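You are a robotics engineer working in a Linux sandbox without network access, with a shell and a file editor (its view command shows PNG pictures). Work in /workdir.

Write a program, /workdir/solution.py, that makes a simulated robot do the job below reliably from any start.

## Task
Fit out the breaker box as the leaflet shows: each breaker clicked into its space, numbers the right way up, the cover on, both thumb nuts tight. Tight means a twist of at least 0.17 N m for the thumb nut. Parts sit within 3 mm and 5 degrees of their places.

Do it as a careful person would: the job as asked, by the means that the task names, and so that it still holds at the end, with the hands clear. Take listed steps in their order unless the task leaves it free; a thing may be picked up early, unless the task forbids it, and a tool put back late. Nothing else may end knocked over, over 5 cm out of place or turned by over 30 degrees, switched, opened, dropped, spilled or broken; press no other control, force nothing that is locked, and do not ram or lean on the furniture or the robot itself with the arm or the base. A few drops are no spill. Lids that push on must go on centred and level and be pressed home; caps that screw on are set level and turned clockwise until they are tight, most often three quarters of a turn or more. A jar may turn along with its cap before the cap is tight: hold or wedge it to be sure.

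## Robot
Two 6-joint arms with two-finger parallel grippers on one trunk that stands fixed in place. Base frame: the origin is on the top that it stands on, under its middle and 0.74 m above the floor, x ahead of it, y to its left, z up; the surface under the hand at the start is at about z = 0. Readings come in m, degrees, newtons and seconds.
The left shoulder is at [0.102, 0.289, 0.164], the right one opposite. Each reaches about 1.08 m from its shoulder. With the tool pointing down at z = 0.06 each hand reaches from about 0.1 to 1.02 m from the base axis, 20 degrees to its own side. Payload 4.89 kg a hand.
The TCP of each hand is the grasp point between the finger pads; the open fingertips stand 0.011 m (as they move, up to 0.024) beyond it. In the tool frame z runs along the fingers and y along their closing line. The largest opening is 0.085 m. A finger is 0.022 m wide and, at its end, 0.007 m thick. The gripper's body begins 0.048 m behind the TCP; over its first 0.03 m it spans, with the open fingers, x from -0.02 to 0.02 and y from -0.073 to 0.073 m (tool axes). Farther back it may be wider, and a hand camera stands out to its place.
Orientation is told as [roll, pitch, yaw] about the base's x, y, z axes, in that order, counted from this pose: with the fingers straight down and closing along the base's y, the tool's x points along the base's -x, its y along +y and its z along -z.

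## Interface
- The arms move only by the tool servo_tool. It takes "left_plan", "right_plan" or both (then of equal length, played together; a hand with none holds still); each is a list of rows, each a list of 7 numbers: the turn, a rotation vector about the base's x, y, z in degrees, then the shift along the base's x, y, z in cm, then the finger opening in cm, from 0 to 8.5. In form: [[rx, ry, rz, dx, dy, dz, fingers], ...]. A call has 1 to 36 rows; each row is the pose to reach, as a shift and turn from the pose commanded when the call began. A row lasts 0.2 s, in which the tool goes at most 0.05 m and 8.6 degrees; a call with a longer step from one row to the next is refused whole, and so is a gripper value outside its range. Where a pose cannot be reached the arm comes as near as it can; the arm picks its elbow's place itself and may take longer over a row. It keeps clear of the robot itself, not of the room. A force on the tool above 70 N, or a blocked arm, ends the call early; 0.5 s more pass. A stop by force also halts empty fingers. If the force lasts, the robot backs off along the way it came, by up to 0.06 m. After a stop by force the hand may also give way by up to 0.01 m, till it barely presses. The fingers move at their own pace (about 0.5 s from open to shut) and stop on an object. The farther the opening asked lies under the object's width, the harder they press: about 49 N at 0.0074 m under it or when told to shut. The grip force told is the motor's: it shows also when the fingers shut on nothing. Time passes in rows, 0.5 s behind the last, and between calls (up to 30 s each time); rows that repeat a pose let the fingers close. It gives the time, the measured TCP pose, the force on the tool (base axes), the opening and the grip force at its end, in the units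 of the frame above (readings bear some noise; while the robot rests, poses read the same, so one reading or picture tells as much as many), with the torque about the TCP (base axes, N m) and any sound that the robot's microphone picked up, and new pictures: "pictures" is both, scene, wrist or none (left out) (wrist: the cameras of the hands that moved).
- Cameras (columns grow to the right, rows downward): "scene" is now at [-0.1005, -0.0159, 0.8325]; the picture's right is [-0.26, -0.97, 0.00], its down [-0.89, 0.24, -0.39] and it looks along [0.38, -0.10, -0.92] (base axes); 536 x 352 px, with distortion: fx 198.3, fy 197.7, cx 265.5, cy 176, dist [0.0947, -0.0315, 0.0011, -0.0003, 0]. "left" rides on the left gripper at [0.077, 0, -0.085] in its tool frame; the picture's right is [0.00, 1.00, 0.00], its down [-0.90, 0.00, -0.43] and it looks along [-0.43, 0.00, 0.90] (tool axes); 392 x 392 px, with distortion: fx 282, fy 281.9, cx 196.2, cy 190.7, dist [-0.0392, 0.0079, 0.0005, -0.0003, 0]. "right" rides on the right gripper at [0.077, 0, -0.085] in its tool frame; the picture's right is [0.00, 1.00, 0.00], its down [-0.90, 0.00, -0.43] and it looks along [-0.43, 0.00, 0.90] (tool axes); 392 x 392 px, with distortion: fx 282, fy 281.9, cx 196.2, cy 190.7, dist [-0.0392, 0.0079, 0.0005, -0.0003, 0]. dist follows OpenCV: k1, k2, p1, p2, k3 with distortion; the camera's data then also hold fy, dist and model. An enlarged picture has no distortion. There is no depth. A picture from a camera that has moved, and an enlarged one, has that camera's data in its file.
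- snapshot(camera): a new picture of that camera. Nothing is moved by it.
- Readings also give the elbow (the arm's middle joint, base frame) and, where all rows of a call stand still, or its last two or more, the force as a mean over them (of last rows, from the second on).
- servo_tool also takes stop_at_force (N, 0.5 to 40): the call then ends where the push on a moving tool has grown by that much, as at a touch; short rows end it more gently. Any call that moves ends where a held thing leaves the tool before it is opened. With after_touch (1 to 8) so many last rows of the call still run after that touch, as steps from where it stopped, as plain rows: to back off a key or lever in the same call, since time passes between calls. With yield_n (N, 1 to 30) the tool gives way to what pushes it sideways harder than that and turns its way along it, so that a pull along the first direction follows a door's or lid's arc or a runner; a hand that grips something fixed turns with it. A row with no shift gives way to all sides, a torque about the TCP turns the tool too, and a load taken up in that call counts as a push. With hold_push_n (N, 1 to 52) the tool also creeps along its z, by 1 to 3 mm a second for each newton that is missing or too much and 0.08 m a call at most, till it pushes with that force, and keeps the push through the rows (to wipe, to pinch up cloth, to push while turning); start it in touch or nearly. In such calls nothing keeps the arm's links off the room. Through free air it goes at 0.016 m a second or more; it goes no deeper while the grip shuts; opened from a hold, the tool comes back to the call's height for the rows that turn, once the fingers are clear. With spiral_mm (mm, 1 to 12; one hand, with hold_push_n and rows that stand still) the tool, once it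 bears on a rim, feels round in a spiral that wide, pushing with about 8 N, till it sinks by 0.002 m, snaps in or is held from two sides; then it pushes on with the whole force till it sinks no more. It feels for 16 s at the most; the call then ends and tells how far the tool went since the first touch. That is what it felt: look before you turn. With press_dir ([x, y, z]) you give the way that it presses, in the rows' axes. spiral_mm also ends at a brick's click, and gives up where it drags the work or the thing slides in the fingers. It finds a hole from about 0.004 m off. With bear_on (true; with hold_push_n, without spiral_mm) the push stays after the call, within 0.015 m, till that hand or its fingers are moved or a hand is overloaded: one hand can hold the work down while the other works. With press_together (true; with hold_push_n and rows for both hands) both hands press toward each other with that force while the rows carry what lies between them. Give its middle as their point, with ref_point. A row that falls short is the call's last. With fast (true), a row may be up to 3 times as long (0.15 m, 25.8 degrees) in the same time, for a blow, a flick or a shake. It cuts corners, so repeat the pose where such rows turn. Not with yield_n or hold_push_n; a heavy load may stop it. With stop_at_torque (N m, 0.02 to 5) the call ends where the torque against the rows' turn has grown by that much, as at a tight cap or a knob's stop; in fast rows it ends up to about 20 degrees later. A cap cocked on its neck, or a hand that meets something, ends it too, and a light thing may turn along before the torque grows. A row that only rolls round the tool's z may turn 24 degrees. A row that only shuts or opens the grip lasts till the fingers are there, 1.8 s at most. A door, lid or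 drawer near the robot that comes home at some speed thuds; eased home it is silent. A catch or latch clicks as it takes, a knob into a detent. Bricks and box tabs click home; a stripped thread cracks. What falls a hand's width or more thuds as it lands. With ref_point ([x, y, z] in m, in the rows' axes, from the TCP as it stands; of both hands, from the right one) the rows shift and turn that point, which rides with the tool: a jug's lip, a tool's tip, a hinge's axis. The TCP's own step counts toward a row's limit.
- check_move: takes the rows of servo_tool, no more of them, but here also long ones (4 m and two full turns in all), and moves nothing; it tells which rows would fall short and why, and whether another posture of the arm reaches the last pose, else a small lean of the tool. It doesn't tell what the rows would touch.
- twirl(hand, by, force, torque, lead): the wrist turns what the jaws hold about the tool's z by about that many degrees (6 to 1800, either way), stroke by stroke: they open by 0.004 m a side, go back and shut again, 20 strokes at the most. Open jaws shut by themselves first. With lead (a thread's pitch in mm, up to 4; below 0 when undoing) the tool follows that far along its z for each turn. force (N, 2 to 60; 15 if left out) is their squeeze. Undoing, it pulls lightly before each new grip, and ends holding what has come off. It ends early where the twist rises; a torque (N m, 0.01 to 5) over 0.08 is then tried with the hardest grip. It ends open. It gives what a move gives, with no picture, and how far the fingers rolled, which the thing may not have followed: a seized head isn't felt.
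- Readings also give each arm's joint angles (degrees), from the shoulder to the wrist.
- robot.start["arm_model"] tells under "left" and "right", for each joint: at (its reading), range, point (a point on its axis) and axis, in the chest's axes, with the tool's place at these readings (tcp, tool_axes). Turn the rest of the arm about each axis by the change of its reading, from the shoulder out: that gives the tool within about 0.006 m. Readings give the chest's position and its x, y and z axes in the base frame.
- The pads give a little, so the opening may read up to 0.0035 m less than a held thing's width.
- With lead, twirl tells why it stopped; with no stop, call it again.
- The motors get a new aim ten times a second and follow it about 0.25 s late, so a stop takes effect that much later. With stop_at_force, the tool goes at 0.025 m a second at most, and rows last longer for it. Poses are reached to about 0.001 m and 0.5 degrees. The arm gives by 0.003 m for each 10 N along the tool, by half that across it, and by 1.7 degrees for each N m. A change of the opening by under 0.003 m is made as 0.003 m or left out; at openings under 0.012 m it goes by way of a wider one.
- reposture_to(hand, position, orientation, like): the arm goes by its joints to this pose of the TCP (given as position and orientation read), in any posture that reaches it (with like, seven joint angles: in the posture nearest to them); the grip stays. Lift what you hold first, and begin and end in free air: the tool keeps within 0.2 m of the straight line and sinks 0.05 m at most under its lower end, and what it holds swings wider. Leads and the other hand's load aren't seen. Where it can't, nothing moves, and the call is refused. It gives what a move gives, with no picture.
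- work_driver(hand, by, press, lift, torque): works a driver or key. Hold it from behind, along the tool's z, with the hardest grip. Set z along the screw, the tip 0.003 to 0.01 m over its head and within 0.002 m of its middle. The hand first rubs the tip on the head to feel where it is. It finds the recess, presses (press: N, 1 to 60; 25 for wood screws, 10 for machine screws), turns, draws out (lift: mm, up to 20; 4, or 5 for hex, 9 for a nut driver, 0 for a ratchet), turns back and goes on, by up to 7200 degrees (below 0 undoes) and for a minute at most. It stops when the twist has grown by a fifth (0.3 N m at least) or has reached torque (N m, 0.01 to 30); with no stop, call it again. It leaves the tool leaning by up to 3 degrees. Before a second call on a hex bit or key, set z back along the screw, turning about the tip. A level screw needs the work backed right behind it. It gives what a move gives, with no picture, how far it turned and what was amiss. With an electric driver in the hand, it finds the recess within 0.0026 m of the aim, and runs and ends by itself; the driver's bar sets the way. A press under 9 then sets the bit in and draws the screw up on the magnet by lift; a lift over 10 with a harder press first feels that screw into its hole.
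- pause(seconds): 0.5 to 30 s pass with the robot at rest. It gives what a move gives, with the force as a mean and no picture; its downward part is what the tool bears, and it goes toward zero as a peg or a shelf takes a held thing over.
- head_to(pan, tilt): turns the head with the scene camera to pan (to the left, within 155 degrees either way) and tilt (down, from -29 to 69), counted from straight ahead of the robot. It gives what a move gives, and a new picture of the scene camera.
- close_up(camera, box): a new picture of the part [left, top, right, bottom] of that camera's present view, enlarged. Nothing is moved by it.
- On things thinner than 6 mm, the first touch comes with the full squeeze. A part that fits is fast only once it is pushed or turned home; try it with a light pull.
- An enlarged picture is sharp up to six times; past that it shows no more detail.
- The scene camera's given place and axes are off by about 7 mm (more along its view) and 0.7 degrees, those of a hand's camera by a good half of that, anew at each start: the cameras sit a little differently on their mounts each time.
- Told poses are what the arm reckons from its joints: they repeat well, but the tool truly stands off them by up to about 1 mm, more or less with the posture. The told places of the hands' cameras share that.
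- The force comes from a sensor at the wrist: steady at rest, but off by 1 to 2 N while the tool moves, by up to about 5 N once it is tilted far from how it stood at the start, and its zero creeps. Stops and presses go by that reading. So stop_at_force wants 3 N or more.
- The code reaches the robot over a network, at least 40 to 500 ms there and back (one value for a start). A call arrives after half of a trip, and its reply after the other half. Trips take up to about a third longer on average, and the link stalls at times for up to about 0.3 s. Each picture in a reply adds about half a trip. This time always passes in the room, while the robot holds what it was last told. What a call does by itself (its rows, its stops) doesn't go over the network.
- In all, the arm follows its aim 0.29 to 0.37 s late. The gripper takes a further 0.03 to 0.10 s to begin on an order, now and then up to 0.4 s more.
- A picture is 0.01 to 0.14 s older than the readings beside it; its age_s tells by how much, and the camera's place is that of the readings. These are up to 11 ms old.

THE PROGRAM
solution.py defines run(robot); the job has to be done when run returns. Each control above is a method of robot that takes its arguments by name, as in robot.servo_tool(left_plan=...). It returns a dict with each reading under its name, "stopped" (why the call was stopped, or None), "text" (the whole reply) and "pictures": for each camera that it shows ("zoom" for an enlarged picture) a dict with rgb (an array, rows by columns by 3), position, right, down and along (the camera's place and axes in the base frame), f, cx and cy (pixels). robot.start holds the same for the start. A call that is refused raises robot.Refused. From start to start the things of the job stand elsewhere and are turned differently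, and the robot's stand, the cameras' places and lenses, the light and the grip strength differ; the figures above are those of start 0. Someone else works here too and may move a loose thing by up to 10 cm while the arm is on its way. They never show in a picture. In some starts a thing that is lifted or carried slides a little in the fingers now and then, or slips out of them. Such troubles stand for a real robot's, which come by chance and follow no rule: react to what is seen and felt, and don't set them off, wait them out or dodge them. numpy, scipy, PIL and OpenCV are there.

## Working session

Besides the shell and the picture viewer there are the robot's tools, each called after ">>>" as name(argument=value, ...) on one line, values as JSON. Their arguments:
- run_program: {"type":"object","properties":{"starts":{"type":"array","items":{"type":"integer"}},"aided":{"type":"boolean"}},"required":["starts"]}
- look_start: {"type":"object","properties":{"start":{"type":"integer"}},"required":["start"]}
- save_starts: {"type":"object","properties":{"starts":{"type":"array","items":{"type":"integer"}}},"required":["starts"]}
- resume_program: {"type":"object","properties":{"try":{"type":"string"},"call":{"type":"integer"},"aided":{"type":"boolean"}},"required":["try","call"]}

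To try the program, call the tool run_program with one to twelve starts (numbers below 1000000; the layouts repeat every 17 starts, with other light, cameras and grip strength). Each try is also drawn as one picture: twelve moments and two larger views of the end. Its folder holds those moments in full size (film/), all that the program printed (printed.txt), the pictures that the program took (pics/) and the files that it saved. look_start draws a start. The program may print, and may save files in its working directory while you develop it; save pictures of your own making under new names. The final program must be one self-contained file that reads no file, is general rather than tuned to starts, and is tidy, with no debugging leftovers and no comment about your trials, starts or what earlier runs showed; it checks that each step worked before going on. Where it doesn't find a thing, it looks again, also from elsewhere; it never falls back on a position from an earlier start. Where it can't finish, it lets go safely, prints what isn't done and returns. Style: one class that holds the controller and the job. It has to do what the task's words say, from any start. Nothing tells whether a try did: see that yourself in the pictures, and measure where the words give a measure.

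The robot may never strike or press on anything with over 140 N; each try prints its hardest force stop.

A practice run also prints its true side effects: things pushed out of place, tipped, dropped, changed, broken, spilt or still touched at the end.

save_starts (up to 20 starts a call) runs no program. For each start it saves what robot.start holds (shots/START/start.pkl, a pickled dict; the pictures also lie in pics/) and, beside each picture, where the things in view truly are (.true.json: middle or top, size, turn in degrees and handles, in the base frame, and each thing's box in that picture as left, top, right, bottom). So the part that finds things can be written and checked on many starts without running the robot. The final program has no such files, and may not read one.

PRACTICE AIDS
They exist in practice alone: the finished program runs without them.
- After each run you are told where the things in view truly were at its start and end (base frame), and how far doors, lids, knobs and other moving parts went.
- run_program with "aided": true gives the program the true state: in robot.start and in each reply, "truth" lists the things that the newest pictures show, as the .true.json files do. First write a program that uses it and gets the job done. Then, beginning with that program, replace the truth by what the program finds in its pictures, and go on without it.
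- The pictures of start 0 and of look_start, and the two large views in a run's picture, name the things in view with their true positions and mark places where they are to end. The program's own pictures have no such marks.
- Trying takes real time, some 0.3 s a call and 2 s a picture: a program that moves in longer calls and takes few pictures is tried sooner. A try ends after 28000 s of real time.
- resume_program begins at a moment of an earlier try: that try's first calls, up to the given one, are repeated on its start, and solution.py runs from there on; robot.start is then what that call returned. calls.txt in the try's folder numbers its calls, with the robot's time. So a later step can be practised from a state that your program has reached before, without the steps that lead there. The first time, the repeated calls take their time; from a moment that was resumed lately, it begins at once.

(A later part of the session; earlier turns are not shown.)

View /workdir/tmp/a.png

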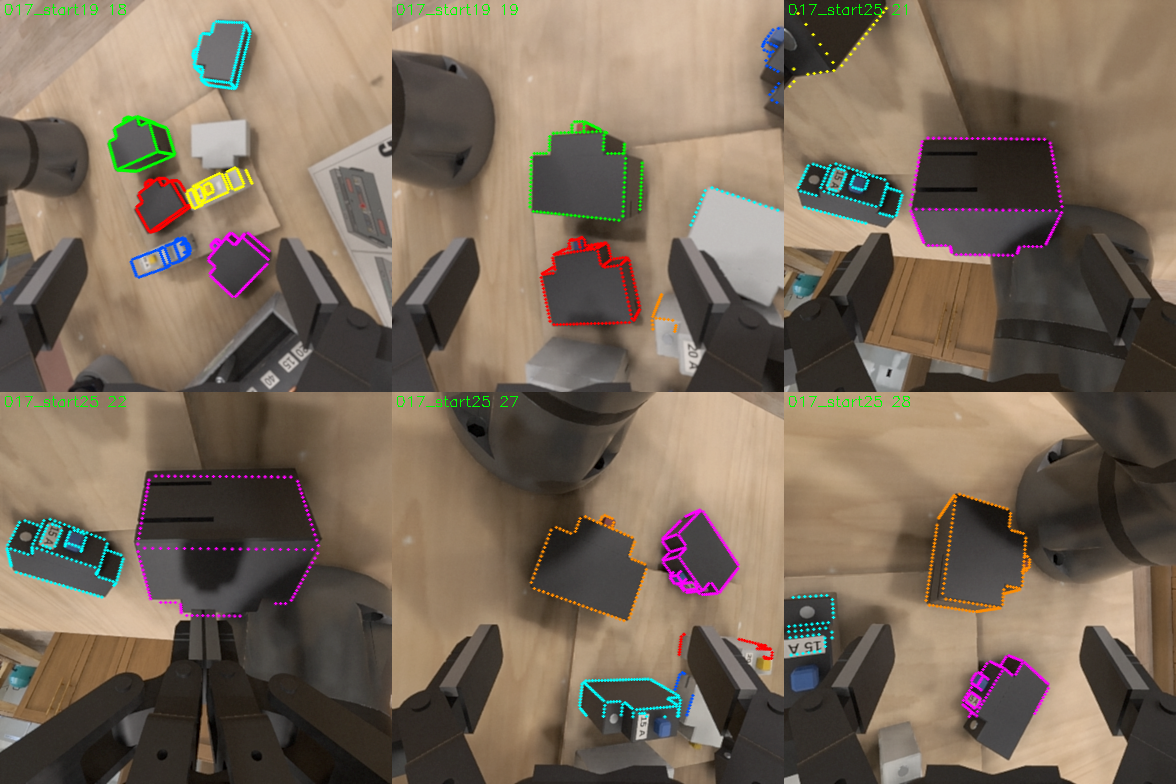

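```bash
cd /workdir; ls; wc -l src/*; cat build.py; cat src/10_core.py
```

```text
__pycache__
build.py
dev.py
hooks.py
job.py
mont.py
off.py
pics
runs
shots
solution.py
src
start0
tmp
  388 src/10_core.py
  160 src/20_models.py
  122 src/30_look.py
  146 src/40_fit.py
  224 src/50_find.py
  150 src/60_grasp.py
  160 src/70_handle.py
  123 src/80_job.py
 1473 total
# build.py [dev file]: concatenates src parts into solution.py (dev build appends hooks)
import sys,glob
src=''.join(open(f).read() for f in sorted(glob.glob('/workdir/src/[0-9]*.py')))
open('/workdir/job.py','w').write(src)
if len(sys.argv)>1:
    src+='\n\n'+open('/workdir/hooks.py').read()+'\n\n'+open(sys.argv[1]).read()
open('/workdir/solution.py','w').write(src)
print(len(src.split('\n')),'lines')
"""Fits out a breaker box: seven breakers, the cover and two thumb nuts.

Lengths are in metres unless a name or comment says mm; poses are 4 x 4 matrices in the base frame.
A solid is a rounded cuboid, kept as one row: centre (3), axes (9), half sizes (3), radius (1).
"""
import itertools
from types import SimpleNamespace as Record

import cv2
import numpy as np
from scipy.spatial.transform import Rotation


class BreakerBoxJob:
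    """The controller of the two arms, their cameras' geometry, and the job itself."""

    TOOL_DOWN = np.diag([-1.0, 1.0, -1.0, 1.0])
    CAMERA_MOUNT = np.array([[0, -0.90273, -0.43021, 0.077], [1, 0, 0, 0],
                             [0, -0.43021, 0.90273, -0.085], [0, 0, 0, 1]])
    WIDE = 0.085
    ROW_STEP, ROW_TURN, ROWS_PER_CALL = 0.047, 8.2, 34
    TRAVEL_GAP, SELF_GAP, HOVER = 0.018, 0.012, 0.06
    NUT_TORQUE = 0.26
    TINTS = ("wood", "grey", "dark", "light", "red", "yellow", "blue", "copper", "brass")
    SPACES = (("ground-fault", -88.9), ("single", -63.5), ("double", -25.4), ("ground-fault", 12.7),
              ("single", 38.1), ("single", 63.5), ("ground-fault", 88.9))
    BREAKERS = ("double", "ground-fault", "single")
    PARTS = {"double": 1, "ground-fault": 3, "single": 3, "cover": 1, "nut": 2}
    AREAS = {"left": (0.0, 0.58, 0.0, 0.56), "middle": (0.03, 0.6, -0.3, 0.3), "right": (-0.08, 0.52, -0.6, -0.05),
             "far left": (0.3, 0.8, 0.1, 0.7), "far right": (0.3, 0.8, -0.7, -0.1), "near": (-0.2, 0.2, -0.35, 0.35)}

    def __init__(self, robot):
        self.robot = robot
        self.state, self.heard = robot.start, ""
        self.random = np.random.default_rng(0)
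        self.arms = [self.make_arm(name) for name in ("left", "right")]
        self.things, self.box, self.surface, self.uneven, self.dropped = [], None, None, [], None
        self.table = self.blocks([(-2000, 2000, -2000, 2000, -100, 0)])
        self.furniture = self.blocks([(500, 900, -700, -150, 400, 520), (455, 900, -1000, -560, 0, 1200),
                                      (-600, 900, -1400, -1020, 0, 1200)])
        self.mast = np.array([self.capsule((0, 0, 0), (0, 0, 0.12), 0.05), *self.blocks([(-40, 60, -25, 25, 90, 170)]),
                              self.capsule((-0.03, 0, 0.16), (-0.15, 0, 0.72), 0.035),
                              self.capsule((-0.15, 0, 0.76), (-0.12, 0, 0.87), 0.08)])
        self.setup()

    # ------------------------------------------------------------------ geometry

    @staticmethod
    def frame(shift=(0, 0, 0), turn=(0, 0, 0)):
        """A pose from a shift and a rotation vector in degrees."""
        pose = np.eye(4)
        pose[:3, :3] = cv2.Rodrigues(np.radians(np.array(turn, float)))[0]
        pose[:3, 3] = shift
        return pose

    @staticmethod
    def carry(pose, points):
        return points @ pose[:3, :3].T + pose[:3, 3]

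    @staticmethod
    def shifted(pose, shift):
        moved = pose.copy()
        moved[:3, 3] += shift
        return moved

    @staticmethod
    def difference(first, second):
        """The shift and the turn (a rotation vector in degrees) that lead from one pose to another."""
        turn = Rotation.from_matrix(second[:3, :3] @ first[:3, :3].T).as_rotvec(degrees=True)
        return second[:3, 3] - first[:3, 3], turn

    @staticmethod
    def apart(first, second):
        """The distance and the angle in degrees between two poses."""
        cosine = (np.sum(first[:3, :3] * second[:3, :3]) - 1) / 2
        return np.linalg.norm(first[:3, 3] - second[:3, 3]), np.degrees(np.arccos(min(1.0, max(-1.0, cosine))))

    @staticmethod
    def cross(a, b):
        return a[..., [1, 2, 0]] * b[..., [2, 0, 1]] - a[..., [2, 0, 1]] * b[..., [1, 2, 0]]

    @staticmethod
    def unit(vectors):
        return vectors / (np.linalg.norm(vectors, axis=-1, keepdims=True) + 1e-12)

    @staticmethod
    def blocks(extents):
        """Solids from (x0, x1, y0, y1, z0, z1) in mm."""
        ends = np.array(extents, float).reshape(-1, 3, 2) / 1000
        axes = np.tile(np.eye(3).ravel(), (len(ends), 1))
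        return np.column_stack([ends.mean(2), axes, abs(ends[:, :, 1] - ends[:, :, 0]) / 2, np.zeros(len(ends))])

    @staticmethod
    def capsule(start, end, radius):
        half = (np.array(end, float) - start) / 2
        length = np.sqrt(half @ half)
        x, y, z = half / length
        flat = np.hypot(x, y)
        c, s = (x / flat, y / flat) if flat > 1e-6 else (1.0, 0.0)
        return np.array([*(start + half), -s, -z * c, x, c, -z * s, y, 0, flat, z, 0, 0, length, radius])

    def placed(self, pose, solids):
        axes = (pose[:3, :3] @ solids[:, 3:12].reshape(-1, 3, 3)).reshape(-1, 9)
        return np.column_stack([self.carry(pose, solids[:, :3]), axes, solids[:, 12:]])

    def gap(self, first, second, enough=0.04):
        """The least distance between two sets of solids, told up to `enough`; below zero they overlap."""
        turns = second[:, 3:12].reshape(-1, 3, 3)
        local = (first[None, :, :3] - second[:, None, :3]) @ turns
        coarse = np.linalg.norm(np.maximum(abs(local) - second[:, None, 12:15], 0), axis=2)
        j, i = np.nonzero(coarse - second[:, 15:] - np.linalg.norm(first[:, 12:15], axis=1) - first[:, 15] < enough)
        if not len(i):
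            return enough
        axes = np.swapaxes(first[i, 3:12].reshape(-1, 3, 3), 1, 2) @ turns[j]
        centre, own, other = local[j, i][:, None], first[i, None, 12:15], second[j, None, 12:15]
        back = np.swapaxes(axes, 1, 2)
        point = centre
        for _ in range(4):
            point = centre + np.clip((np.clip(point, -other, other) - centre) @ back, -own, own) @ axes
        crossed = self.cross(axes[:, :, None], np.eye(3)).reshape(-1, 9, 3)
        ways = self.unit(np.concatenate([np.broadcast_to(np.eye(3), axes.shape), axes, crossed,
                                         point - np.clip(point, -other, other)], axis=1))
        spread = (abs(ways @ back) * own).sum(2) + (abs(ways) * other).sum(2)
        spans = np.where(abs(ways).max(2) > 0.5, abs((ways * centre).sum(2)) - spread, -1.0)
        return min(enough, (spans.max(1) - first[i, 15] - second[j, 15]).min())

    # ------------------------------------------------------------------ the arms

    def make_arm(self, name):
        model = self.state["arm_model"][name]
        chest = np.array(self.state["chest position"])
        points, axes = np.array(model["point"]) + chest, np.array(model["axis"])
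        arm = Record(name=name, base=points[0], side=np.sign(axes[0, 2]), grip=self.WIDE, load=None,
                     mount=self.CAMERA_MOUNT.copy(), wood=None)
        arm.upper = np.linalg.norm(np.cross(points[3] - points[1], axes[1]))
        arm.fore = np.linalg.norm(np.cross(points[4] - points[3], axes[1]))
        arm.offsets = [(points[i] - points[0]) @ axes[1] for i in (1, 3, 5)]
        arm.wrist = abs((points[6] - points[5]) @ axes[5])
        arm.hand = (np.array(model["tcp"]) + chest - points[5]) @ np.array(model["tool_axes"])[2]
        arm.limits = np.radians(np.array(model["range"])[[0, 1, 3, 4, 5, 6]] + [3, -3])
        arm.limits[2, 0], arm.limits[4] = np.radians(20), np.radians([22, 158])
        arm.aim = self.tool(arm)
        return arm

    def reading(self, arm, name):
        return np.array(self.state[f"{arm.name}_{name}"])

    def tool(self, arm):
        pose = self.frame(self.reading(arm, "position"))
        pose[:3, :3] = Rotation.from_euler("xyz", self.reading(arm, "orientation"), degrees=True).as_matrix()
        return pose @ self.TOOL_DOWN

    def angles(self, arm):
        return np.radians(self.reading(arm, "joint angles")[[0, 1, 3, 4, 5, 6]])

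    def other(self, arm):
        return self.arms[arm is self.arms[0]]

    def forward(self, arm, angles):
        """The tool's pose, and the arm's skeleton: its sideways axis, the elbow and the two wrist points."""
        heading = arm.side * angles[0]
        out = np.array([np.cos(heading), np.sin(heading), 0])
        across, up = np.array([-out[1], out[0], 0]), np.array([0, 0, 1.0])
        leans = (angles[1], angles[1] + angles[2], angles[1] + angles[2] - angles[3] + np.pi / 2)
        upper, fore, wrist = (np.cos(lean) * up + np.sin(lean) * out for lean in leans)
        elbow = arm.base + arm.upper * upper
        knuckle = elbow + arm.fore * fore
        centre = knuckle + arm.offsets[2] * across + arm.wrist * wrist
        z = np.sin(angles[4]) * self.cross(across, wrist) + arm.side * np.cos(angles[4]) * across
        x = -np.cos(angles[5]) * wrist - np.sin(arm.side * angles[5]) * self.cross(z, wrist)
        pose = np.eye(4)
        pose[:3] = np.column_stack([x, self.cross(z, x), z, centre + arm.hand * z])
        return pose, (across, elbow, knuckle, centre)

    def inverse(self, arm, pose):
        """The joint angles for a tool pose, elbow up and clear of limits and singular postures, or None."""
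        z = pose[:3, 2]
        centre = pose[:3, 3] - arm.hand * z - arm.base
        radius = np.hypot(centre[0], centre[1])
        if radius < np.hypot(arm.offsets[2], 0.09):
            return None
        heading = np.arctan2(centre[1], centre[0]) - np.arcsin(arm.offsets[2] / radius)
        out = np.array([np.cos(heading), np.sin(heading), 0])
        across = np.array([-out[1], out[0], 0])
        wrist = self.unit(self.cross(z, across))
        knuckle = centre - arm.wrist * wrist
        reach, height = knuckle @ out, knuckle[2]
        cosine = (reach ** 2 + height ** 2 - arm.upper ** 2 - arm.fore ** 2) / (2 * arm.upper * arm.fore)
        if abs(cosine) > 1:
            return None
        elbow = np.arccos(cosine)
        shoulder = np.arctan2(reach, height) - np.arctan2(arm.fore * np.sin(elbow), arm.upper + arm.fore * cosine)
        lean = np.arctan2(-wrist[2], wrist @ out) + np.pi / 2
        angles = np.array([arm.side * ((heading + np.pi) % (2 * np.pi) - np.pi), shoulder, elbow,
                           shoulder + elbow + np.pi / 2 - lean,
                           np.arctan2(z @ self.cross(across, wrist), arm.side * z @ across),
                           arm.side * np.arctan2(-pose[:3, 0] @ self.cross(z, wrist), -pose[:3, 0] @ wrist)])
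        return angles if ((angles > arm.limits[:, 0]) & (angles < arm.limits[:, 1])).all() else None

    def links(self, arm, angles):
        """The tool's pose and the arm's solids: column, shoulder, upper arm, elbow, forearm and four at the wrist."""
        pose, (across, elbow, knuckle, centre) = self.forward(arm, angles)
        inward, z = across * arm.side, pose[:3, 2]
        upper, middle, outer = (offset * across for offset in arm.offsets)
        return pose, np.array([
            self.capsule(arm.base * [1, 1, 0], arm.base + [0, 0, 0.02], 0.065),
            self.capsule(arm.base + 0.04 * inward, arm.base + 0.16 * inward, 0.06),
            self.capsule(arm.base + upper, elbow + upper, 0.052),
            self.capsule(elbow + 0.03 * inward, elbow + 0.15 * inward, 0.06),
            self.capsule(elbow + middle, knuckle + middle, 0.04),
            self.capsule(knuckle - 0.015 * inward, knuckle + outer, 0.042),
            self.capsule(knuckle + outer, centre, 0.042),
            self.capsule(centre - 0.02 * z, centre + 0.1 * z, 0.042),
            self.capsule(centre + 0.1 * z, centre + 0.14 * z, 0.043)])

    @staticmethod
    def fingertip(opening):
        """How far the fingertips stand beyond the TCP at this opening."""
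        return 0.011 + np.sqrt(0.05715 ** 2 - (opening / 2 - 0.005) ** 2) - 0.04313

    def gripper(self, opening):
        """The fingers, their linkage and the camera as solids in the tool's frame."""
        half, tip = opening * 500, self.fingertip(opening) * 1000
        finger = [(-11, 11, half, half + 7.5, tip - 38, tip), (-11, 11, half, half + 14, tip - 40, tip - 20),
                  (-19, 19, half, half + 22, tip - 55, tip - 37), (-14, 14, half, half + 31, tip - 62, tip - 44),
                  (-19, 19, 0, max(half + 31, 52), -70, -46)]
        mirrored = [(a, b, -c, -d, e, f) for a, b, c, d, e, f in finger]
        solids = self.blocks(finger + mirrored + [(-20, 20, -73, 73, -100, -60), (30, 105, -25, 25, -125, -70)])
        solids[-2:, 15] = 0.006
        return solids

    def obstacles(self, *without):
        """The solids of the table, the furniture and all known things but those named or held."""
        left_out = [*without, *(arm.load.thing for arm in self.arms if arm.load)]
        return np.vstack([self.table, self.furniture] + [
            self.placed(thing.pose, thing.model.solids) for thing in self.things
            if not any(thing is other for other in left_out)])

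    def body(self, arm, angles=None):
        pose, links = self.links(arm, self.angles(arm) if angles is None else angles)
        return np.vstack([links, self.placed(pose, self.gripper(self.WIDE))])

    def parked_body(self, arm):
        return self.body(arm, self.parking(arm))

    def room(self, arm, angles, opening, obstacles, held=None, neighbour=None):
        """The gaps of a posture: of hand and load from the obstacles, and of the arm from them and from the robot."""
        pose, links = self.links(arm, angles)
        hand = self.placed(pose, self.gripper(opening))
        if held is not None:
            hand = np.vstack([hand, self.placed(pose, held)])
        neighbour = self.body(self.other(arm)) if neighbour is None else neighbour
        own = min(self.gap(links[1:], obstacles),
                  self.gap(np.vstack([links[1:], hand]), np.vstack([self.mast, neighbour])),
                  self.gap(np.vstack([links[5:], hand]), links[:3]), self.gap(np.vstack([links[8:], hand]), links[3:5]))
        return self.gap(hand, obstacles), own

    def parking(self, arm):
        """The posture in which an arm waits behind the work, out of the other's way."""
        return np.radians([-155, -27, 122, 95, 90, 0])

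    # ------------------------------------------------------------------ moving

    def call(self, name, **arguments):
        reply = getattr(self.robot, name)(**arguments)
        if "left_position" in reply:
            self.state = reply
        self.heard += "".join(line for line in reply["text"].splitlines() if "heard" in line)
        return reply

    def play(self, arm, poses, **options):
        """Sends tool poses as rows. Tells why the arm ended early, or None if it came through."""
        while poses:
            rows = []
            for pose in poses[:self.ROWS_PER_CALL]:
                shift, turn = self.difference(arm.aim, pose)
                if np.linalg.norm(turn) > 168:
                    break
                rows.append([float(value) for value in (*turn, *(shift * 100), arm.grip * 100)])
            reply = self.call("servo_tool", **{f"{arm.name}_plan": rows}, **options)
            arm.aim, poses = poses[len(rows) - 1], poses[len(rows):]
            if reply["stopped"] or "out of reach" in reply["text"]:
                arm.aim = self.tool(arm)
                return reply["stopped"] or "out of reach"
        return None

    def line(self, start, goal, step):
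        shift, turn = self.difference(start, goal)
        count = int(max(np.linalg.norm(shift) / step, np.linalg.norm(turn) / self.ROW_TURN)) + 1
        rotation = self.shifted(start, -start[:3, 3])
        return [self.frame(start[:3, 3] + shift * part, turn * part) @ rotation
                for part in np.arange(1, count + 1) / count]

    def slide(self, arm, goal, step=0.03, **options):
        """Moves the tool along a straight line."""
        return self.play(arm, self.line(arm.aim, goal, step) + [goal], **options)

    def set_grip(self, arm, opening):
        arm.grip = min(self.WIDE, max(0.0, opening))
        self.play(arm, [arm.aim] * 2)

    def sweep(self, arm, start, goal):
        """Postures along a straight joint move, each no more than a row from the one before."""
        count = int(np.degrees(abs(goal - start).max()) / self.ROW_TURN) + 1
        while True:
            postures = np.linspace(start, goal, count + 1)
            poses = [self.forward(arm, angles)[0] for angles in postures]
            excess = (np.array([self.apart(*pair) for pair in zip(poses, poses[1:])])
                      / (self.ROW_STEP, self.ROW_TURN)).max()
            if excess <= 1:
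                return list(zip(postures[1:], poses[1:]))
            count = int(count * excess) + 1

    def route(self, arm, goal):
        """Postures to pass on a free way to the goal posture, or None."""
        obstacles, neighbour = self.obstacles(), self.body(self.other(arm))
        held = self.placed(arm.load.pose, arm.load.thing.model.solids) if arm.load else None
        opening = float(self.reading(arm, "opening")) if arm.load else arm.grip
        start = self.angles(arm)

        def gaps(angles):
            return np.array(self.room(arm, angles, opening, obstacles, held, neighbour))

        def free(first, second):
            needed = np.minimum((self.TRAVEL_GAP, self.SELF_GAP), np.minimum(gaps(first), gaps(second)) - 0.002)
            postures = np.linspace(first, second, int(np.degrees(abs(second - first).max()) / 3) + 3)[1:-1]
            return all((gaps(angles) >= needed).all() for angles in self.random.permutation(postures))

        def moved(angles, shift):
            return self.inverse(arm, self.shifted(self.forward(arm, angles)[0], shift))

        def length(way):
            places = np.array([self.forward(arm, angles)[0][:3, 3] for angles in way])
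            steps = np.linalg.norm(np.diff(places, axis=0), axis=1) + 0.15 * abs(np.diff(way, axis=0)).max(1)
            return steps.sum() + (3 * places[:, 2].max() if arm.load else 0)

        def ways():
            for up, down in itertools.product((0, 0.025, 0.05, 0.09), repeat=2):
                yield [moved(start, (0, 0, up))] * (up > 0) + [moved(goal, (0, 0, down))] * (down > 0)

        def detours(width):
            for _ in range(300):
                first, last = (moved(end, (0, 0, self.random.choice((0, 0.03, 0.06)) * width)) for end in (start, goal))
                share = np.clip(self.random.uniform(0.2, 0.8) + self.random.normal(0, 0.05 * width, 6), 0, 1)
                if first is not None and last is not None:
                    middle = first + share * (last - first)
                    middle[5] = first[5] + self.random.uniform() * (last[5] - first[5])
                    if width > 1 and self.random.uniform() < 0.5:
                        middle[1:5] = self.parking(arm)[1:5]
                    yield [first, moved(middle, self.random.normal(0, (0.07, 0.07, 0.015 * width))), last]

        for choices in (itertools.chain(ways(), detours(1)), detours(3)):
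            whole = [[start, *stops, goal] for stops in choices if all(angles is not None for angles in stops)]
            for way in sorted(whole, key=length):
                way = way[:1] + [second for first, second in zip(way, way[1:]) if abs(second - first).max() > 1e-4]
                if all(gaps(angles).min() > 0 for angles in way[1:-1]) and all(map(free, way, way[1:])):
                    return way
        return None

    def travel(self, arm, goal):
        """Takes the arm through free air to a posture; the other arm is parked first."""
        other = self.other(arm)
        if goal is not None and not self.parked(other) and not np.allclose(goal, self.parking(arm)):
            self.park(other)
        way = None if goal is None else self.route(arm, goal)
        if way is None:
            raise RuntimeError(f"the {arm.name} arm has no free way")
        poses = []
        for first, second in zip(way, way[1:]):
            poses += [pose for _, pose in self.sweep(arm, first, second)]
            poses.append(poses[-1])
        arm.aim = self.tool(arm) if self.apart(arm.aim, self.tool(arm))[0] > 0.003 else arm.aim
        stop = self.play(arm, self.line(arm.aim, poses[0], self.ROW_STEP) + poses[1:]) if poses else None
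        if stop:
            raise RuntimeError(f"the {arm.name} arm stopped on its way: {stop}")

    def parked(self, arm):
        return abs(self.angles(arm) - self.parking(arm)).max() < 0.1

    def park(self, arm):
        if not self.parked(arm):
            self.travel(arm, self.parking(arm))

    def draw_in(self, arm):
        """Pulls a hand straight back toward its own base, over things that have not been seen yet."""
        out = (arm.aim[:3, 3] - arm.base) * [1, 1, 0]
        back = self.unit(out) * max(0.0, np.linalg.norm(out) - 0.33)
        self.slide(arm, self.shifted(arm.aim, -back + [0, 0, max(0.0, 0.29 - arm.aim[2, 3])]), step=0.04)
```

```bash
cd /workdir; cat src/20_models.py src/30_look.py
```

```text
    # ------------------------------------------------------------------ models of the parts (mm)

    @staticmethod
    def rectangle(x0, x1, y0, y1):
        return [(x0, y0), (x1, y0), (x1, y1), (x0, y1)]

    @staticmethod
    def circle(x, y, radius, sides=12):
        angles = np.arange(sides) * 2 * np.pi / sides
        return list(np.column_stack([x + radius * np.cos(angles), y + radius * np.sin(angles)]))

    def prism(self, outline, low, high, axis=2, bevel=0.0, parts="tsb", shine=0):
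        """Edges of an extruded counter-clockwise outline: its top, sides and bottom.

        An edge is a row of: start, end, the normals of its two faces, its bevel, and how much
        lighter its inside is known to be. A flat outline with only a top is a print on a face.
        """
        order = np.roll([0, 1, 2], axis + 1)
        corners, up = np.array(outline, float), np.array([0, 0, 1.0])
        steps = self.unit(np.roll(corners, -1, 0) - corners)
        normals = np.column_stack([steps[:, 1], -steps[:, 0], np.zeros(len(steps))])
        edges = []
        for i, (a, b) in enumerate(zip(corners, np.roll(corners, -1, 0))):
            convex = self.cross(normals[i - 1], normals[i])[2] > 0
            choices = {"t": ((*a, high), (*b, high), up, normals[i] if high > low else up, bevel),
                       "s": ((*a, low), (*a, high), normals[i - 1], normals[i], bevel * convex),
                       "b": ((*b, low), (*a, low), -up, normals[i], bevel)}
            for part in parts:
                edges.append([*np.array(choices[part][:4])[:, order].ravel(), choices[part][4], shine])
        return edges

    def patch(self, tint, xs, ys, zs, normal=(0, 0, 1), weight=1.0):
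        """Spots of one colour on a grid: place, normal, colour and weight."""
        return [[*point, *normal, self.TINTS.index(tint), weight] for point in itertools.product(xs, ys, zs)]

    def model(self, blocks, edges, spots, spacing, **traits):
        """A model with its edges cut into marks: place, direction, two normals, bevel and shine.

        Its traits tell how to search for it: the ways it rests, the turns and the step to try, and
        how far from these it may then lie (mm along and degrees about the base's axes). `slack` is
        the same for a part in the fingers, and `twin` leads to the pose that looks nearly alike.
        """
        marks = []
        for edge in np.array(edges, float):
            way = edge[3:6] - edge[:3]
            count = int(np.linalg.norm(way) / spacing) + 1
            marks += [[*(edge[:3] + way * part) / 1000, *self.unit(way), *edge[6:12], edge[12] / 1000, edge[13]]
                      for part in np.arange(1, count + 1) / (count + 1)]
        spots = np.array(spots, float) / [1000, 1000, 1000, 1, 1, 1, 1, 1]
        marks = np.array(marks)
        middle = (marks[:, :3].min(0) + marks[:, :3].max(0)) / 2
        return Record(solids=self.blocks(blocks), marks=marks, spots=spots, middle=middle, **traits)

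    def breaker_model(self, half, body, lever):
        side = [(-38, 0), (38, 0), (38, 45), (22, 45), (22, 60), (-22, 60), (-22, 45), (-38, 45)]
        toggle = half - 6.6
        edges = (self.prism(side, -half, half, axis=0, bevel=0.9)
                 + self.prism(self.rectangle(-toggle, toggle, -3.5, 7), 60, 69, bevel=0.9, parts="ts")
                 + self.prism(self.rectangle(-9, 9, -18.5, -9.5), 60, 60, parts="t", shine=1))
        across = (4 - half, half - 4)
        spots = (self.patch(body, across, (-33, 33), [45]) + self.patch(body, across, [-5, 10], [60], weight=0.5)
                 + self.patch(body, across, (-30, 0, 30), [0], (0, 0, -1))
                 + self.patch(lever, [0], [2], [69], weight=2))
        for way in (-1, 1):
            spots += (self.patch(body, [way * half], (-33, 0, 33), (5, 40), (way, 0, 0))
                      + self.patch(body, [way * half], (-17, 17), [55], (way, 0, 0))
                      + self.patch(body, across, [way * 38], (6, 39), (0, way, 0))
                      + self.patch(lever, [way * toggle], [2], [65], (way, 0, 0), weight=2)
                      + self.patch(lever, [0], [1.75 + way * 5.25], [65], (0, way, 0)))
        blocks = [(-half, half, -38, 38, 0, 45), (-half, half, -22, 22, 45, 60), (-toggle, toggle, -3.5, 7, 60, 69)]
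        rests = [self.frame((0, 0, height / 1000 + 0.005), turn) @ self.frame((0, 0, -0.028))
                 for height, turn in ((28, (0, 0, 0)), (half, (0, 90, 0)), (38, (90, 0, 0)))]
        return self.model(blocks, edges, spots, 3.5, rests=rests, yaws=range(0, 360, 10), step=0.006,
                          spread=(6, 6, 5, 8, 8, 8), flat=2.5, slack=(2, 0.1, 2, 0.1, 3, 0.1),
                          twin=self.frame(turn=(0, 0, 180)), grasps=self.breaker_grasps(half))

    def box_model(self):
        edges = (self.prism(self.rectangle(-125, 125, -85, 85), 0, 55)
                 + self.prism(self.rectangle(-122, 122, -82, 82)[::-1], 3, 55, parts="t"))
        spots = self.patch("copper", np.arange(-76.2, 77, 25.4), [16], [11], weight=2)
        for _, x in self.SPACES:
            edges += self.prism(self.rectangle(x - 10, x + 10, -26, -10), 11, 11, parts="t", shine=1)
            spots += self.patch("light", [x], [-18], [11], weight=2)
        spots += self.patch("grey", (-115, -60, 0, 60, 115), (-75, 75), [55])
        blocks = [(-125, 125, -85, 85, 0, 11)]
        for way in (-1, 1):
            blocks += [(122 * way, 125 * way, -85, 85, 0, 55), (-125, 125, 82 * way, 85 * way, 0, 55),
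                       (-104, 104, 38.3 * way, 45 * way, 0, 27), (-5, 5, 63 * way, 73 * way, 0, 55),
                       (-3, 3, 65 * way, 71 * way, 55, 67)]
        return self.model(blocks, edges, spots, 5, rests=[np.eye(4)], yaws=range(0, 360, 5), step=0.007,
                          spread=(10, 10, 2, 0.3, 0.3, 5), flat=5)

    def cover_model(self):
        edges = (self.prism(self.rectangle(-125, 125, -85, 85), 0, 2, parts="t")
                 + self.prism(self.rectangle(-102.4, 102.4, -22.9, 22.9)[::-1], 0, 2, parts="t"))
        spots = (self.patch("grey", (-115, -60, 0, 60, 115), (-78, -30, 30, 78), [2])
                 + self.patch("wood", (-95, 0, 95), (-8, 8), [0]))
        blocks = []
        for way in (-1, 1):
            edges += (self.prism(self.rectangle(60 * way - 25, 60 * way + 25, 55 * way - 11, 55 * way + 11), 2, 2,
                                 parts="t")
                      + self.prism(self.circle(0, 68 * way, 4.3), 2, 2, parts="t")
                      + self.prism(self.rectangle(123.5 * way - 1.5, 123.5 * way + 1.5, -30, 30), 2, 26, parts="t"))
            spots += self.patch("red", 60 * way + np.array([-22, 22]), [55 * way + 6], [2])
            blocks += [(-125, 125, 22.9 * way, 85 * way, 0, 2), (102.4 * way, 125 * way, -85, 85, 0, 2),
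                       (122 * way, 125 * way, -30, 30, 0, 26)]
        return self.model(blocks, edges, spots, 5, rests=[self.frame((0, 0, 0.02))], yaws=range(0, 360, 5),
                          step=0.007, spread=(10, 10, 8, 3, 3, 5), flat=0.6, slack=(2, 0.2, 2, 2, 2, 0.2),
                          twin=np.eye(4), grasps=self.cover_grasps())

    def nut_model(self):
        """A knurled disc on a narrower collar; it rests upright, aslant on the collar, on its side or on its top."""
        edges = (self.prism(self.circle(0, 0, 12.25, 24), 6, 16, bevel=0.5, parts="tb")
                 + self.prism(self.circle(0, 0, 7.5, 16), 0, 6, parts="b")
                 + self.prism(self.circle(0, 0, 3.1), 0, 16, parts="tb", shine=-1))
        spots = self.patch("dark", [0], [0], [16]) + self.patch("dark", [0], [0], [0], (0, 0, -1))
        for x, y in self.circle(0, 0, 1, 8):
            spots += (self.patch("brass", [8.5 * x], [8.5 * y], [16])
                      + self.patch("brass", [9.5 * x], [9.5 * y], [6], (0, 0, -1))
                      + self.patch("brass", [12.2 * x], [12.2 * y], [11], (x, y, 0), 0.5))
        blocks = [(-12, 12, -5, 5, 6, 16), (-5, 5, -12, 12, 6, 16), (-9, 9, -9, 9, 6, 16), (-6, 6, -6, 6, 0, 6)]
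        rests = [self.frame((0, 0, height), (tilt, 0, 0)) @ self.frame((0, 0, -0.008))
                 for height, tilt in ((0.012, 0), (0.015, 50), (0.016, 90), (0.012, 180))]
        return self.model(blocks, edges, spots, 3, rests=rests, yaws=range(0, 360, 20), step=0.004,
                          spread=(4, 4, 5, 1.2, 1.2, 5), flat=14, slack=(2, 0.2, 0.5, 0.1, 0.7, 0.1),
                          twin=self.frame((0, 0, 0.022), (180, 0, 0)), grasps=self.nut_grasps())

    def leaflet_model(self):
        """The leaflet in a frame that leans with its face: x across, y up the face from its lower edge."""
        edges = self.prism(self.rectangle(-210, 210, 0, 297), 0, 0, parts="t")
        spots = self.patch("light", np.linspace(-200, 200, 5), (8, 140, 245), [0])
        return self.model([(-210, 210, 0, 300, -10, 0), (-210, 210, 0, 220, -160, 0)], edges, spots, 12,
                          rests=[self.frame((0, 0, 0.005), (61.3, 0, 0))], yaws=range(-120, -59, 3), step=0.01,
                          spread=(15, 15, 0.1, 0.1, 0.1, 4), flat=0)

    def joined(self, parts):
        """One model from (pose, model) pairs."""
        def moved(pose, rows, directions):
            rows = rows.copy()
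            rows[:, :3] = self.carry(pose, rows[:, :3])
            for k in directions:
                rows[:, k:k + 3] = rows[:, k:k + 3] @ pose[:3, :3].T
            return rows
        return Record(solids=np.vstack([self.placed(pose, model.solids) for pose, model in parts]),
                      marks=np.vstack([moved(pose, model.marks, (3, 6, 9)) for pose, model in parts]),
                      spots=np.vstack([moved(pose, model.spots, (3,)) for pose, model in parts]))

    def setup(self):
        self.models = {"double": self.breaker_model(25.1, "dark", "red"),
                       "ground-fault": self.breaker_model(12.4, "light", "yellow"),
                       "single": self.breaker_model(12.4, "dark", "blue"), "box": self.box_model(),
                       "cover": self.cover_model(), "nut": self.nut_model(), "leaflet": self.leaflet_model()}
        self.head = Record(name="scene", mount=np.eye(4), wood=None)

    def add(self, kind, pose):
        thing = Record(kind=kind, model=self.models[kind], pose=pose, seat=None, inspected=None, moved=False,
                       failures=0)
        self.things.append(thing)
        return thing

    # ------------------------------------------------------------------ taking pictures

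    def picture(self, camera, around=None):
        """A view from a hand's or the head's camera, enlarged to the given points if there are any."""
        lens = self.robot.start["pictures"][camera.name]
        size = np.array(lens["rgb"].shape[1::-1])
        low, high = np.zeros(2), size
        if around is not None:
            whole = Record(camera=camera, holder=self.holder(camera), focal=lens["f"], centre=(lens["cx"], lens["cy"]))
            pixels = self.project(whole, around)[0]
            half = np.minimum(1, max((np.ptp(pixels, axis=0) / size).max(), 1 / 6)) * size / 2
            middle = np.clip((pixels.min(0) + pixels.max(0)) / 2, half, size - half)
            low, high = middle - half, middle + half
        shot = self.call("close_up", camera=camera.name, box=[round(v) for v in (*low, *high)])["pictures"]["zoom"]
        view = Record(camera=camera, holder=self.holder(camera), focal=shot["f"], centre=(shot["cx"], shot["cy"]),
                      rgb=shot["rgb"], robot=np.vstack([self.mast[:-1]] + [self.body(arm) for arm in self.arms
                                                                           if arm is not camera]))
        if camera is not self.head:
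            fingers = self.gripper(float(self.reading(camera, "opening")))[:-1]
            view.robot = np.vstack([view.robot, self.links(camera, self.angles(camera))[1][:5],
                                    self.placed(view.holder, fingers)])
        return self.develop(view)

    def develop(self, view):
        """Adds the picture's tones, for edges, and its colours as told from those of the wooden top."""
        rgb = cv2.GaussianBlur(view.rgb.astype(np.float32), (0, 0), 0.7)
        view.size = np.array(rgb.shape[1::-1])
        view.tone = np.sqrt(rgb + 6) @ np.array([[0.3, 1.2, -0.6], [0.45, 0, 1.2], [0.25, -1.2, -0.6]], np.float32)
        red, green, blue = np.log(rgb + 8).transpose(2, 0, 1)
        light, warm, yellow = (red + green + blue) / 3, red - blue, 2 * green - red - blue
        lit = light > np.log(60)
        if view.camera.wood is None:
            wood = lit & (abs(warm - np.percentile(warm[lit], 80)) < 0.12)
            view.camera.wood = [np.median(channel[wood]) for channel in (light, warm, yellow)]
        warm, yellow = warm - view.camera.wood[1], yellow - view.camera.wood[2]
        wood = lit & (abs(warm) < 0.1)
        light = light - (np.median(light[wood]) if wood.mean() > 0.1 else view.camera.wood[0])
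        view.colours = np.dstack([0.6 * light, warm, 0.7 * yellow])
        grey = (-warm - 0.17) / 0.1
        tints = {"wood": (0.17 - abs(warm)) / 0.1, "grey": grey,
                 "dark": np.maximum(np.minimum(grey, (-light - 0.25) / 0.2), (-light - 0.75) / 0.3),
                 "light": np.minimum((-warm - 0.12) / 0.1, (light + 0.6) / 0.25),
                 "red": (-yellow - 0.25) / 0.15, "yellow": np.minimum(yellow - 0.2, warm - 0.15) / 0.15,
                 "blue": (-warm - 0.6) / 0.15, "copper": (warm - 0.15) / 0.15,
                 "brass": np.minimum(yellow - 0.12, warm - 0.1) / 0.08}
        view.tints = np.clip(np.dstack([tints[name] for name in self.TINTS]), -1, 1)
        return view

    def holder(self, camera):
        """The pose of what carries a camera."""
        return self.head.pose if camera is self.head else self.tool(camera)

    def turn_head(self, pan, tilt):
        shot = self.call("head_to", pan=pan, tilt=tilt)["pictures"]["scene"]
        self.head.pose = np.eye(4)
        self.head.pose[:3] = np.column_stack([shot[key] for key in ("right", "down", "along", "position")])

    @staticmethod
    def eye(view):
        return view.holder @ view.camera.mount

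    def project(self, view, points):
        """Pixels and depths of points in the base frame."""
        eye = self.eye(view)
        local = (points - eye[:3, 3]) @ eye[:3, :3]
        depth = np.maximum(local[..., 2], 1e-3)
        return view.focal * local[..., :2] / depth[..., None] + view.centre, depth

    @staticmethod
    def sample(image, pixels):
        """An image's values between its pixels; zero outside."""
        grid = pixels.astype(np.float32).reshape(len(pixels), -1, 2)
        values = cv2.remap(image, grid, None, cv2.INTER_LINEAR)
        return values.reshape(pixels.shape[:-1] + image.shape[2:])

    @staticmethod
    def hidden(eye, points, solids, margin):
        """Which points have one of the solids, grown by the margin, between them and the eye."""
        turns = solids[:, 3:12].reshape(-1, 3, 3)
        start = (points[None] - solids[:, None, :3]) @ turns
        way = (eye - solids[:, None, :3]) @ turns - start + 1e-12
        half = (solids[:, 12:15] + solids[:, 15:] * [1, 1, 0.7] + margin)[:, None]
        near, far = (-np.sign(way) * half - start) / way, (np.sign(way) * half - start) / way
        miss = abs(start[..., 0] * way[..., 1] - start[..., 1] * way[..., 0]) / np.hypot(way[..., 0], way[..., 1])
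        beside_round = (solids[:, 15:] > 0) & (miss > half[..., 0])
        return ((np.maximum(near.max(2), 0) < np.minimum(far.min(2), 1)) & ~beside_round).any(0)

    def viewpoint(self, arm, target, distance, earlier=(), sight_angle=30, tool_angle=0):
        """The nearest free posture that shows the target, from another side than the earlier views."""
        now, obstacles, neighbour = self.angles(arm), self.obstacles(), self.parked_body(self.other(arm))
        choices = []
        for yaw, tilt in itertools.product(range(0, 360, 20), itertools.product((0, 25, -25), (-10, 3, 22), [0])):
            pose = self.frame(turn=(0, 0, yaw)) @ self.frame(turn=tilt) @ self.TOOL_DOWN
            eye = pose @ arm.mount
            sight = self.unit(eye[:3, :3] @ (0, -0.08, 1))
            pose[:3, 3] = target - distance * sight - eye[:3, 3]
            fresh = all(sight @ self.unit(target - self.eye(view)[:3, 3])
                        < np.cos(np.radians(sight_angle)) and self.apart(pose, view.holder)[1] > tool_angle
                        for view in earlier)
            angles = self.inverse(arm, pose) if fresh else None
            if angles is not None:
                lean = np.degrees(np.arccos(-sight[2]))
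                choices.append((np.linalg.norm(angles - now) + abs(lean - 24) / 30, angles, sight))
        for _, angles, sight in sorted(choices, key=lambda choice: choice[0]):
            beam = self.capsule(target - 0.05 * sight, target - (distance - 0.05) * sight, 0.015)[None]
            robot = np.vstack([self.mast, neighbour, self.links(arm, angles)[1][:5]])
            if (min(self.room(arm, angles, self.WIDE, obstacles, neighbour=neighbour)) > 0.025
                    and self.gap(beam, robot) > 0):
                return angles
        return None

    def look(self, arm, target, distance, count, earlier=(), **wishes):
        """Views of a point from as many sides as asked for and as can be had."""
        views = []
        for _ in range(count):
            angles = self.viewpoint(arm, np.array(target), distance, [*earlier, *views], **wishes)
            if angles is not None:
                arm.grip = self.WIDE
                self.travel(arm, angles)
                views.append(self.picture(arm))
        return views
```

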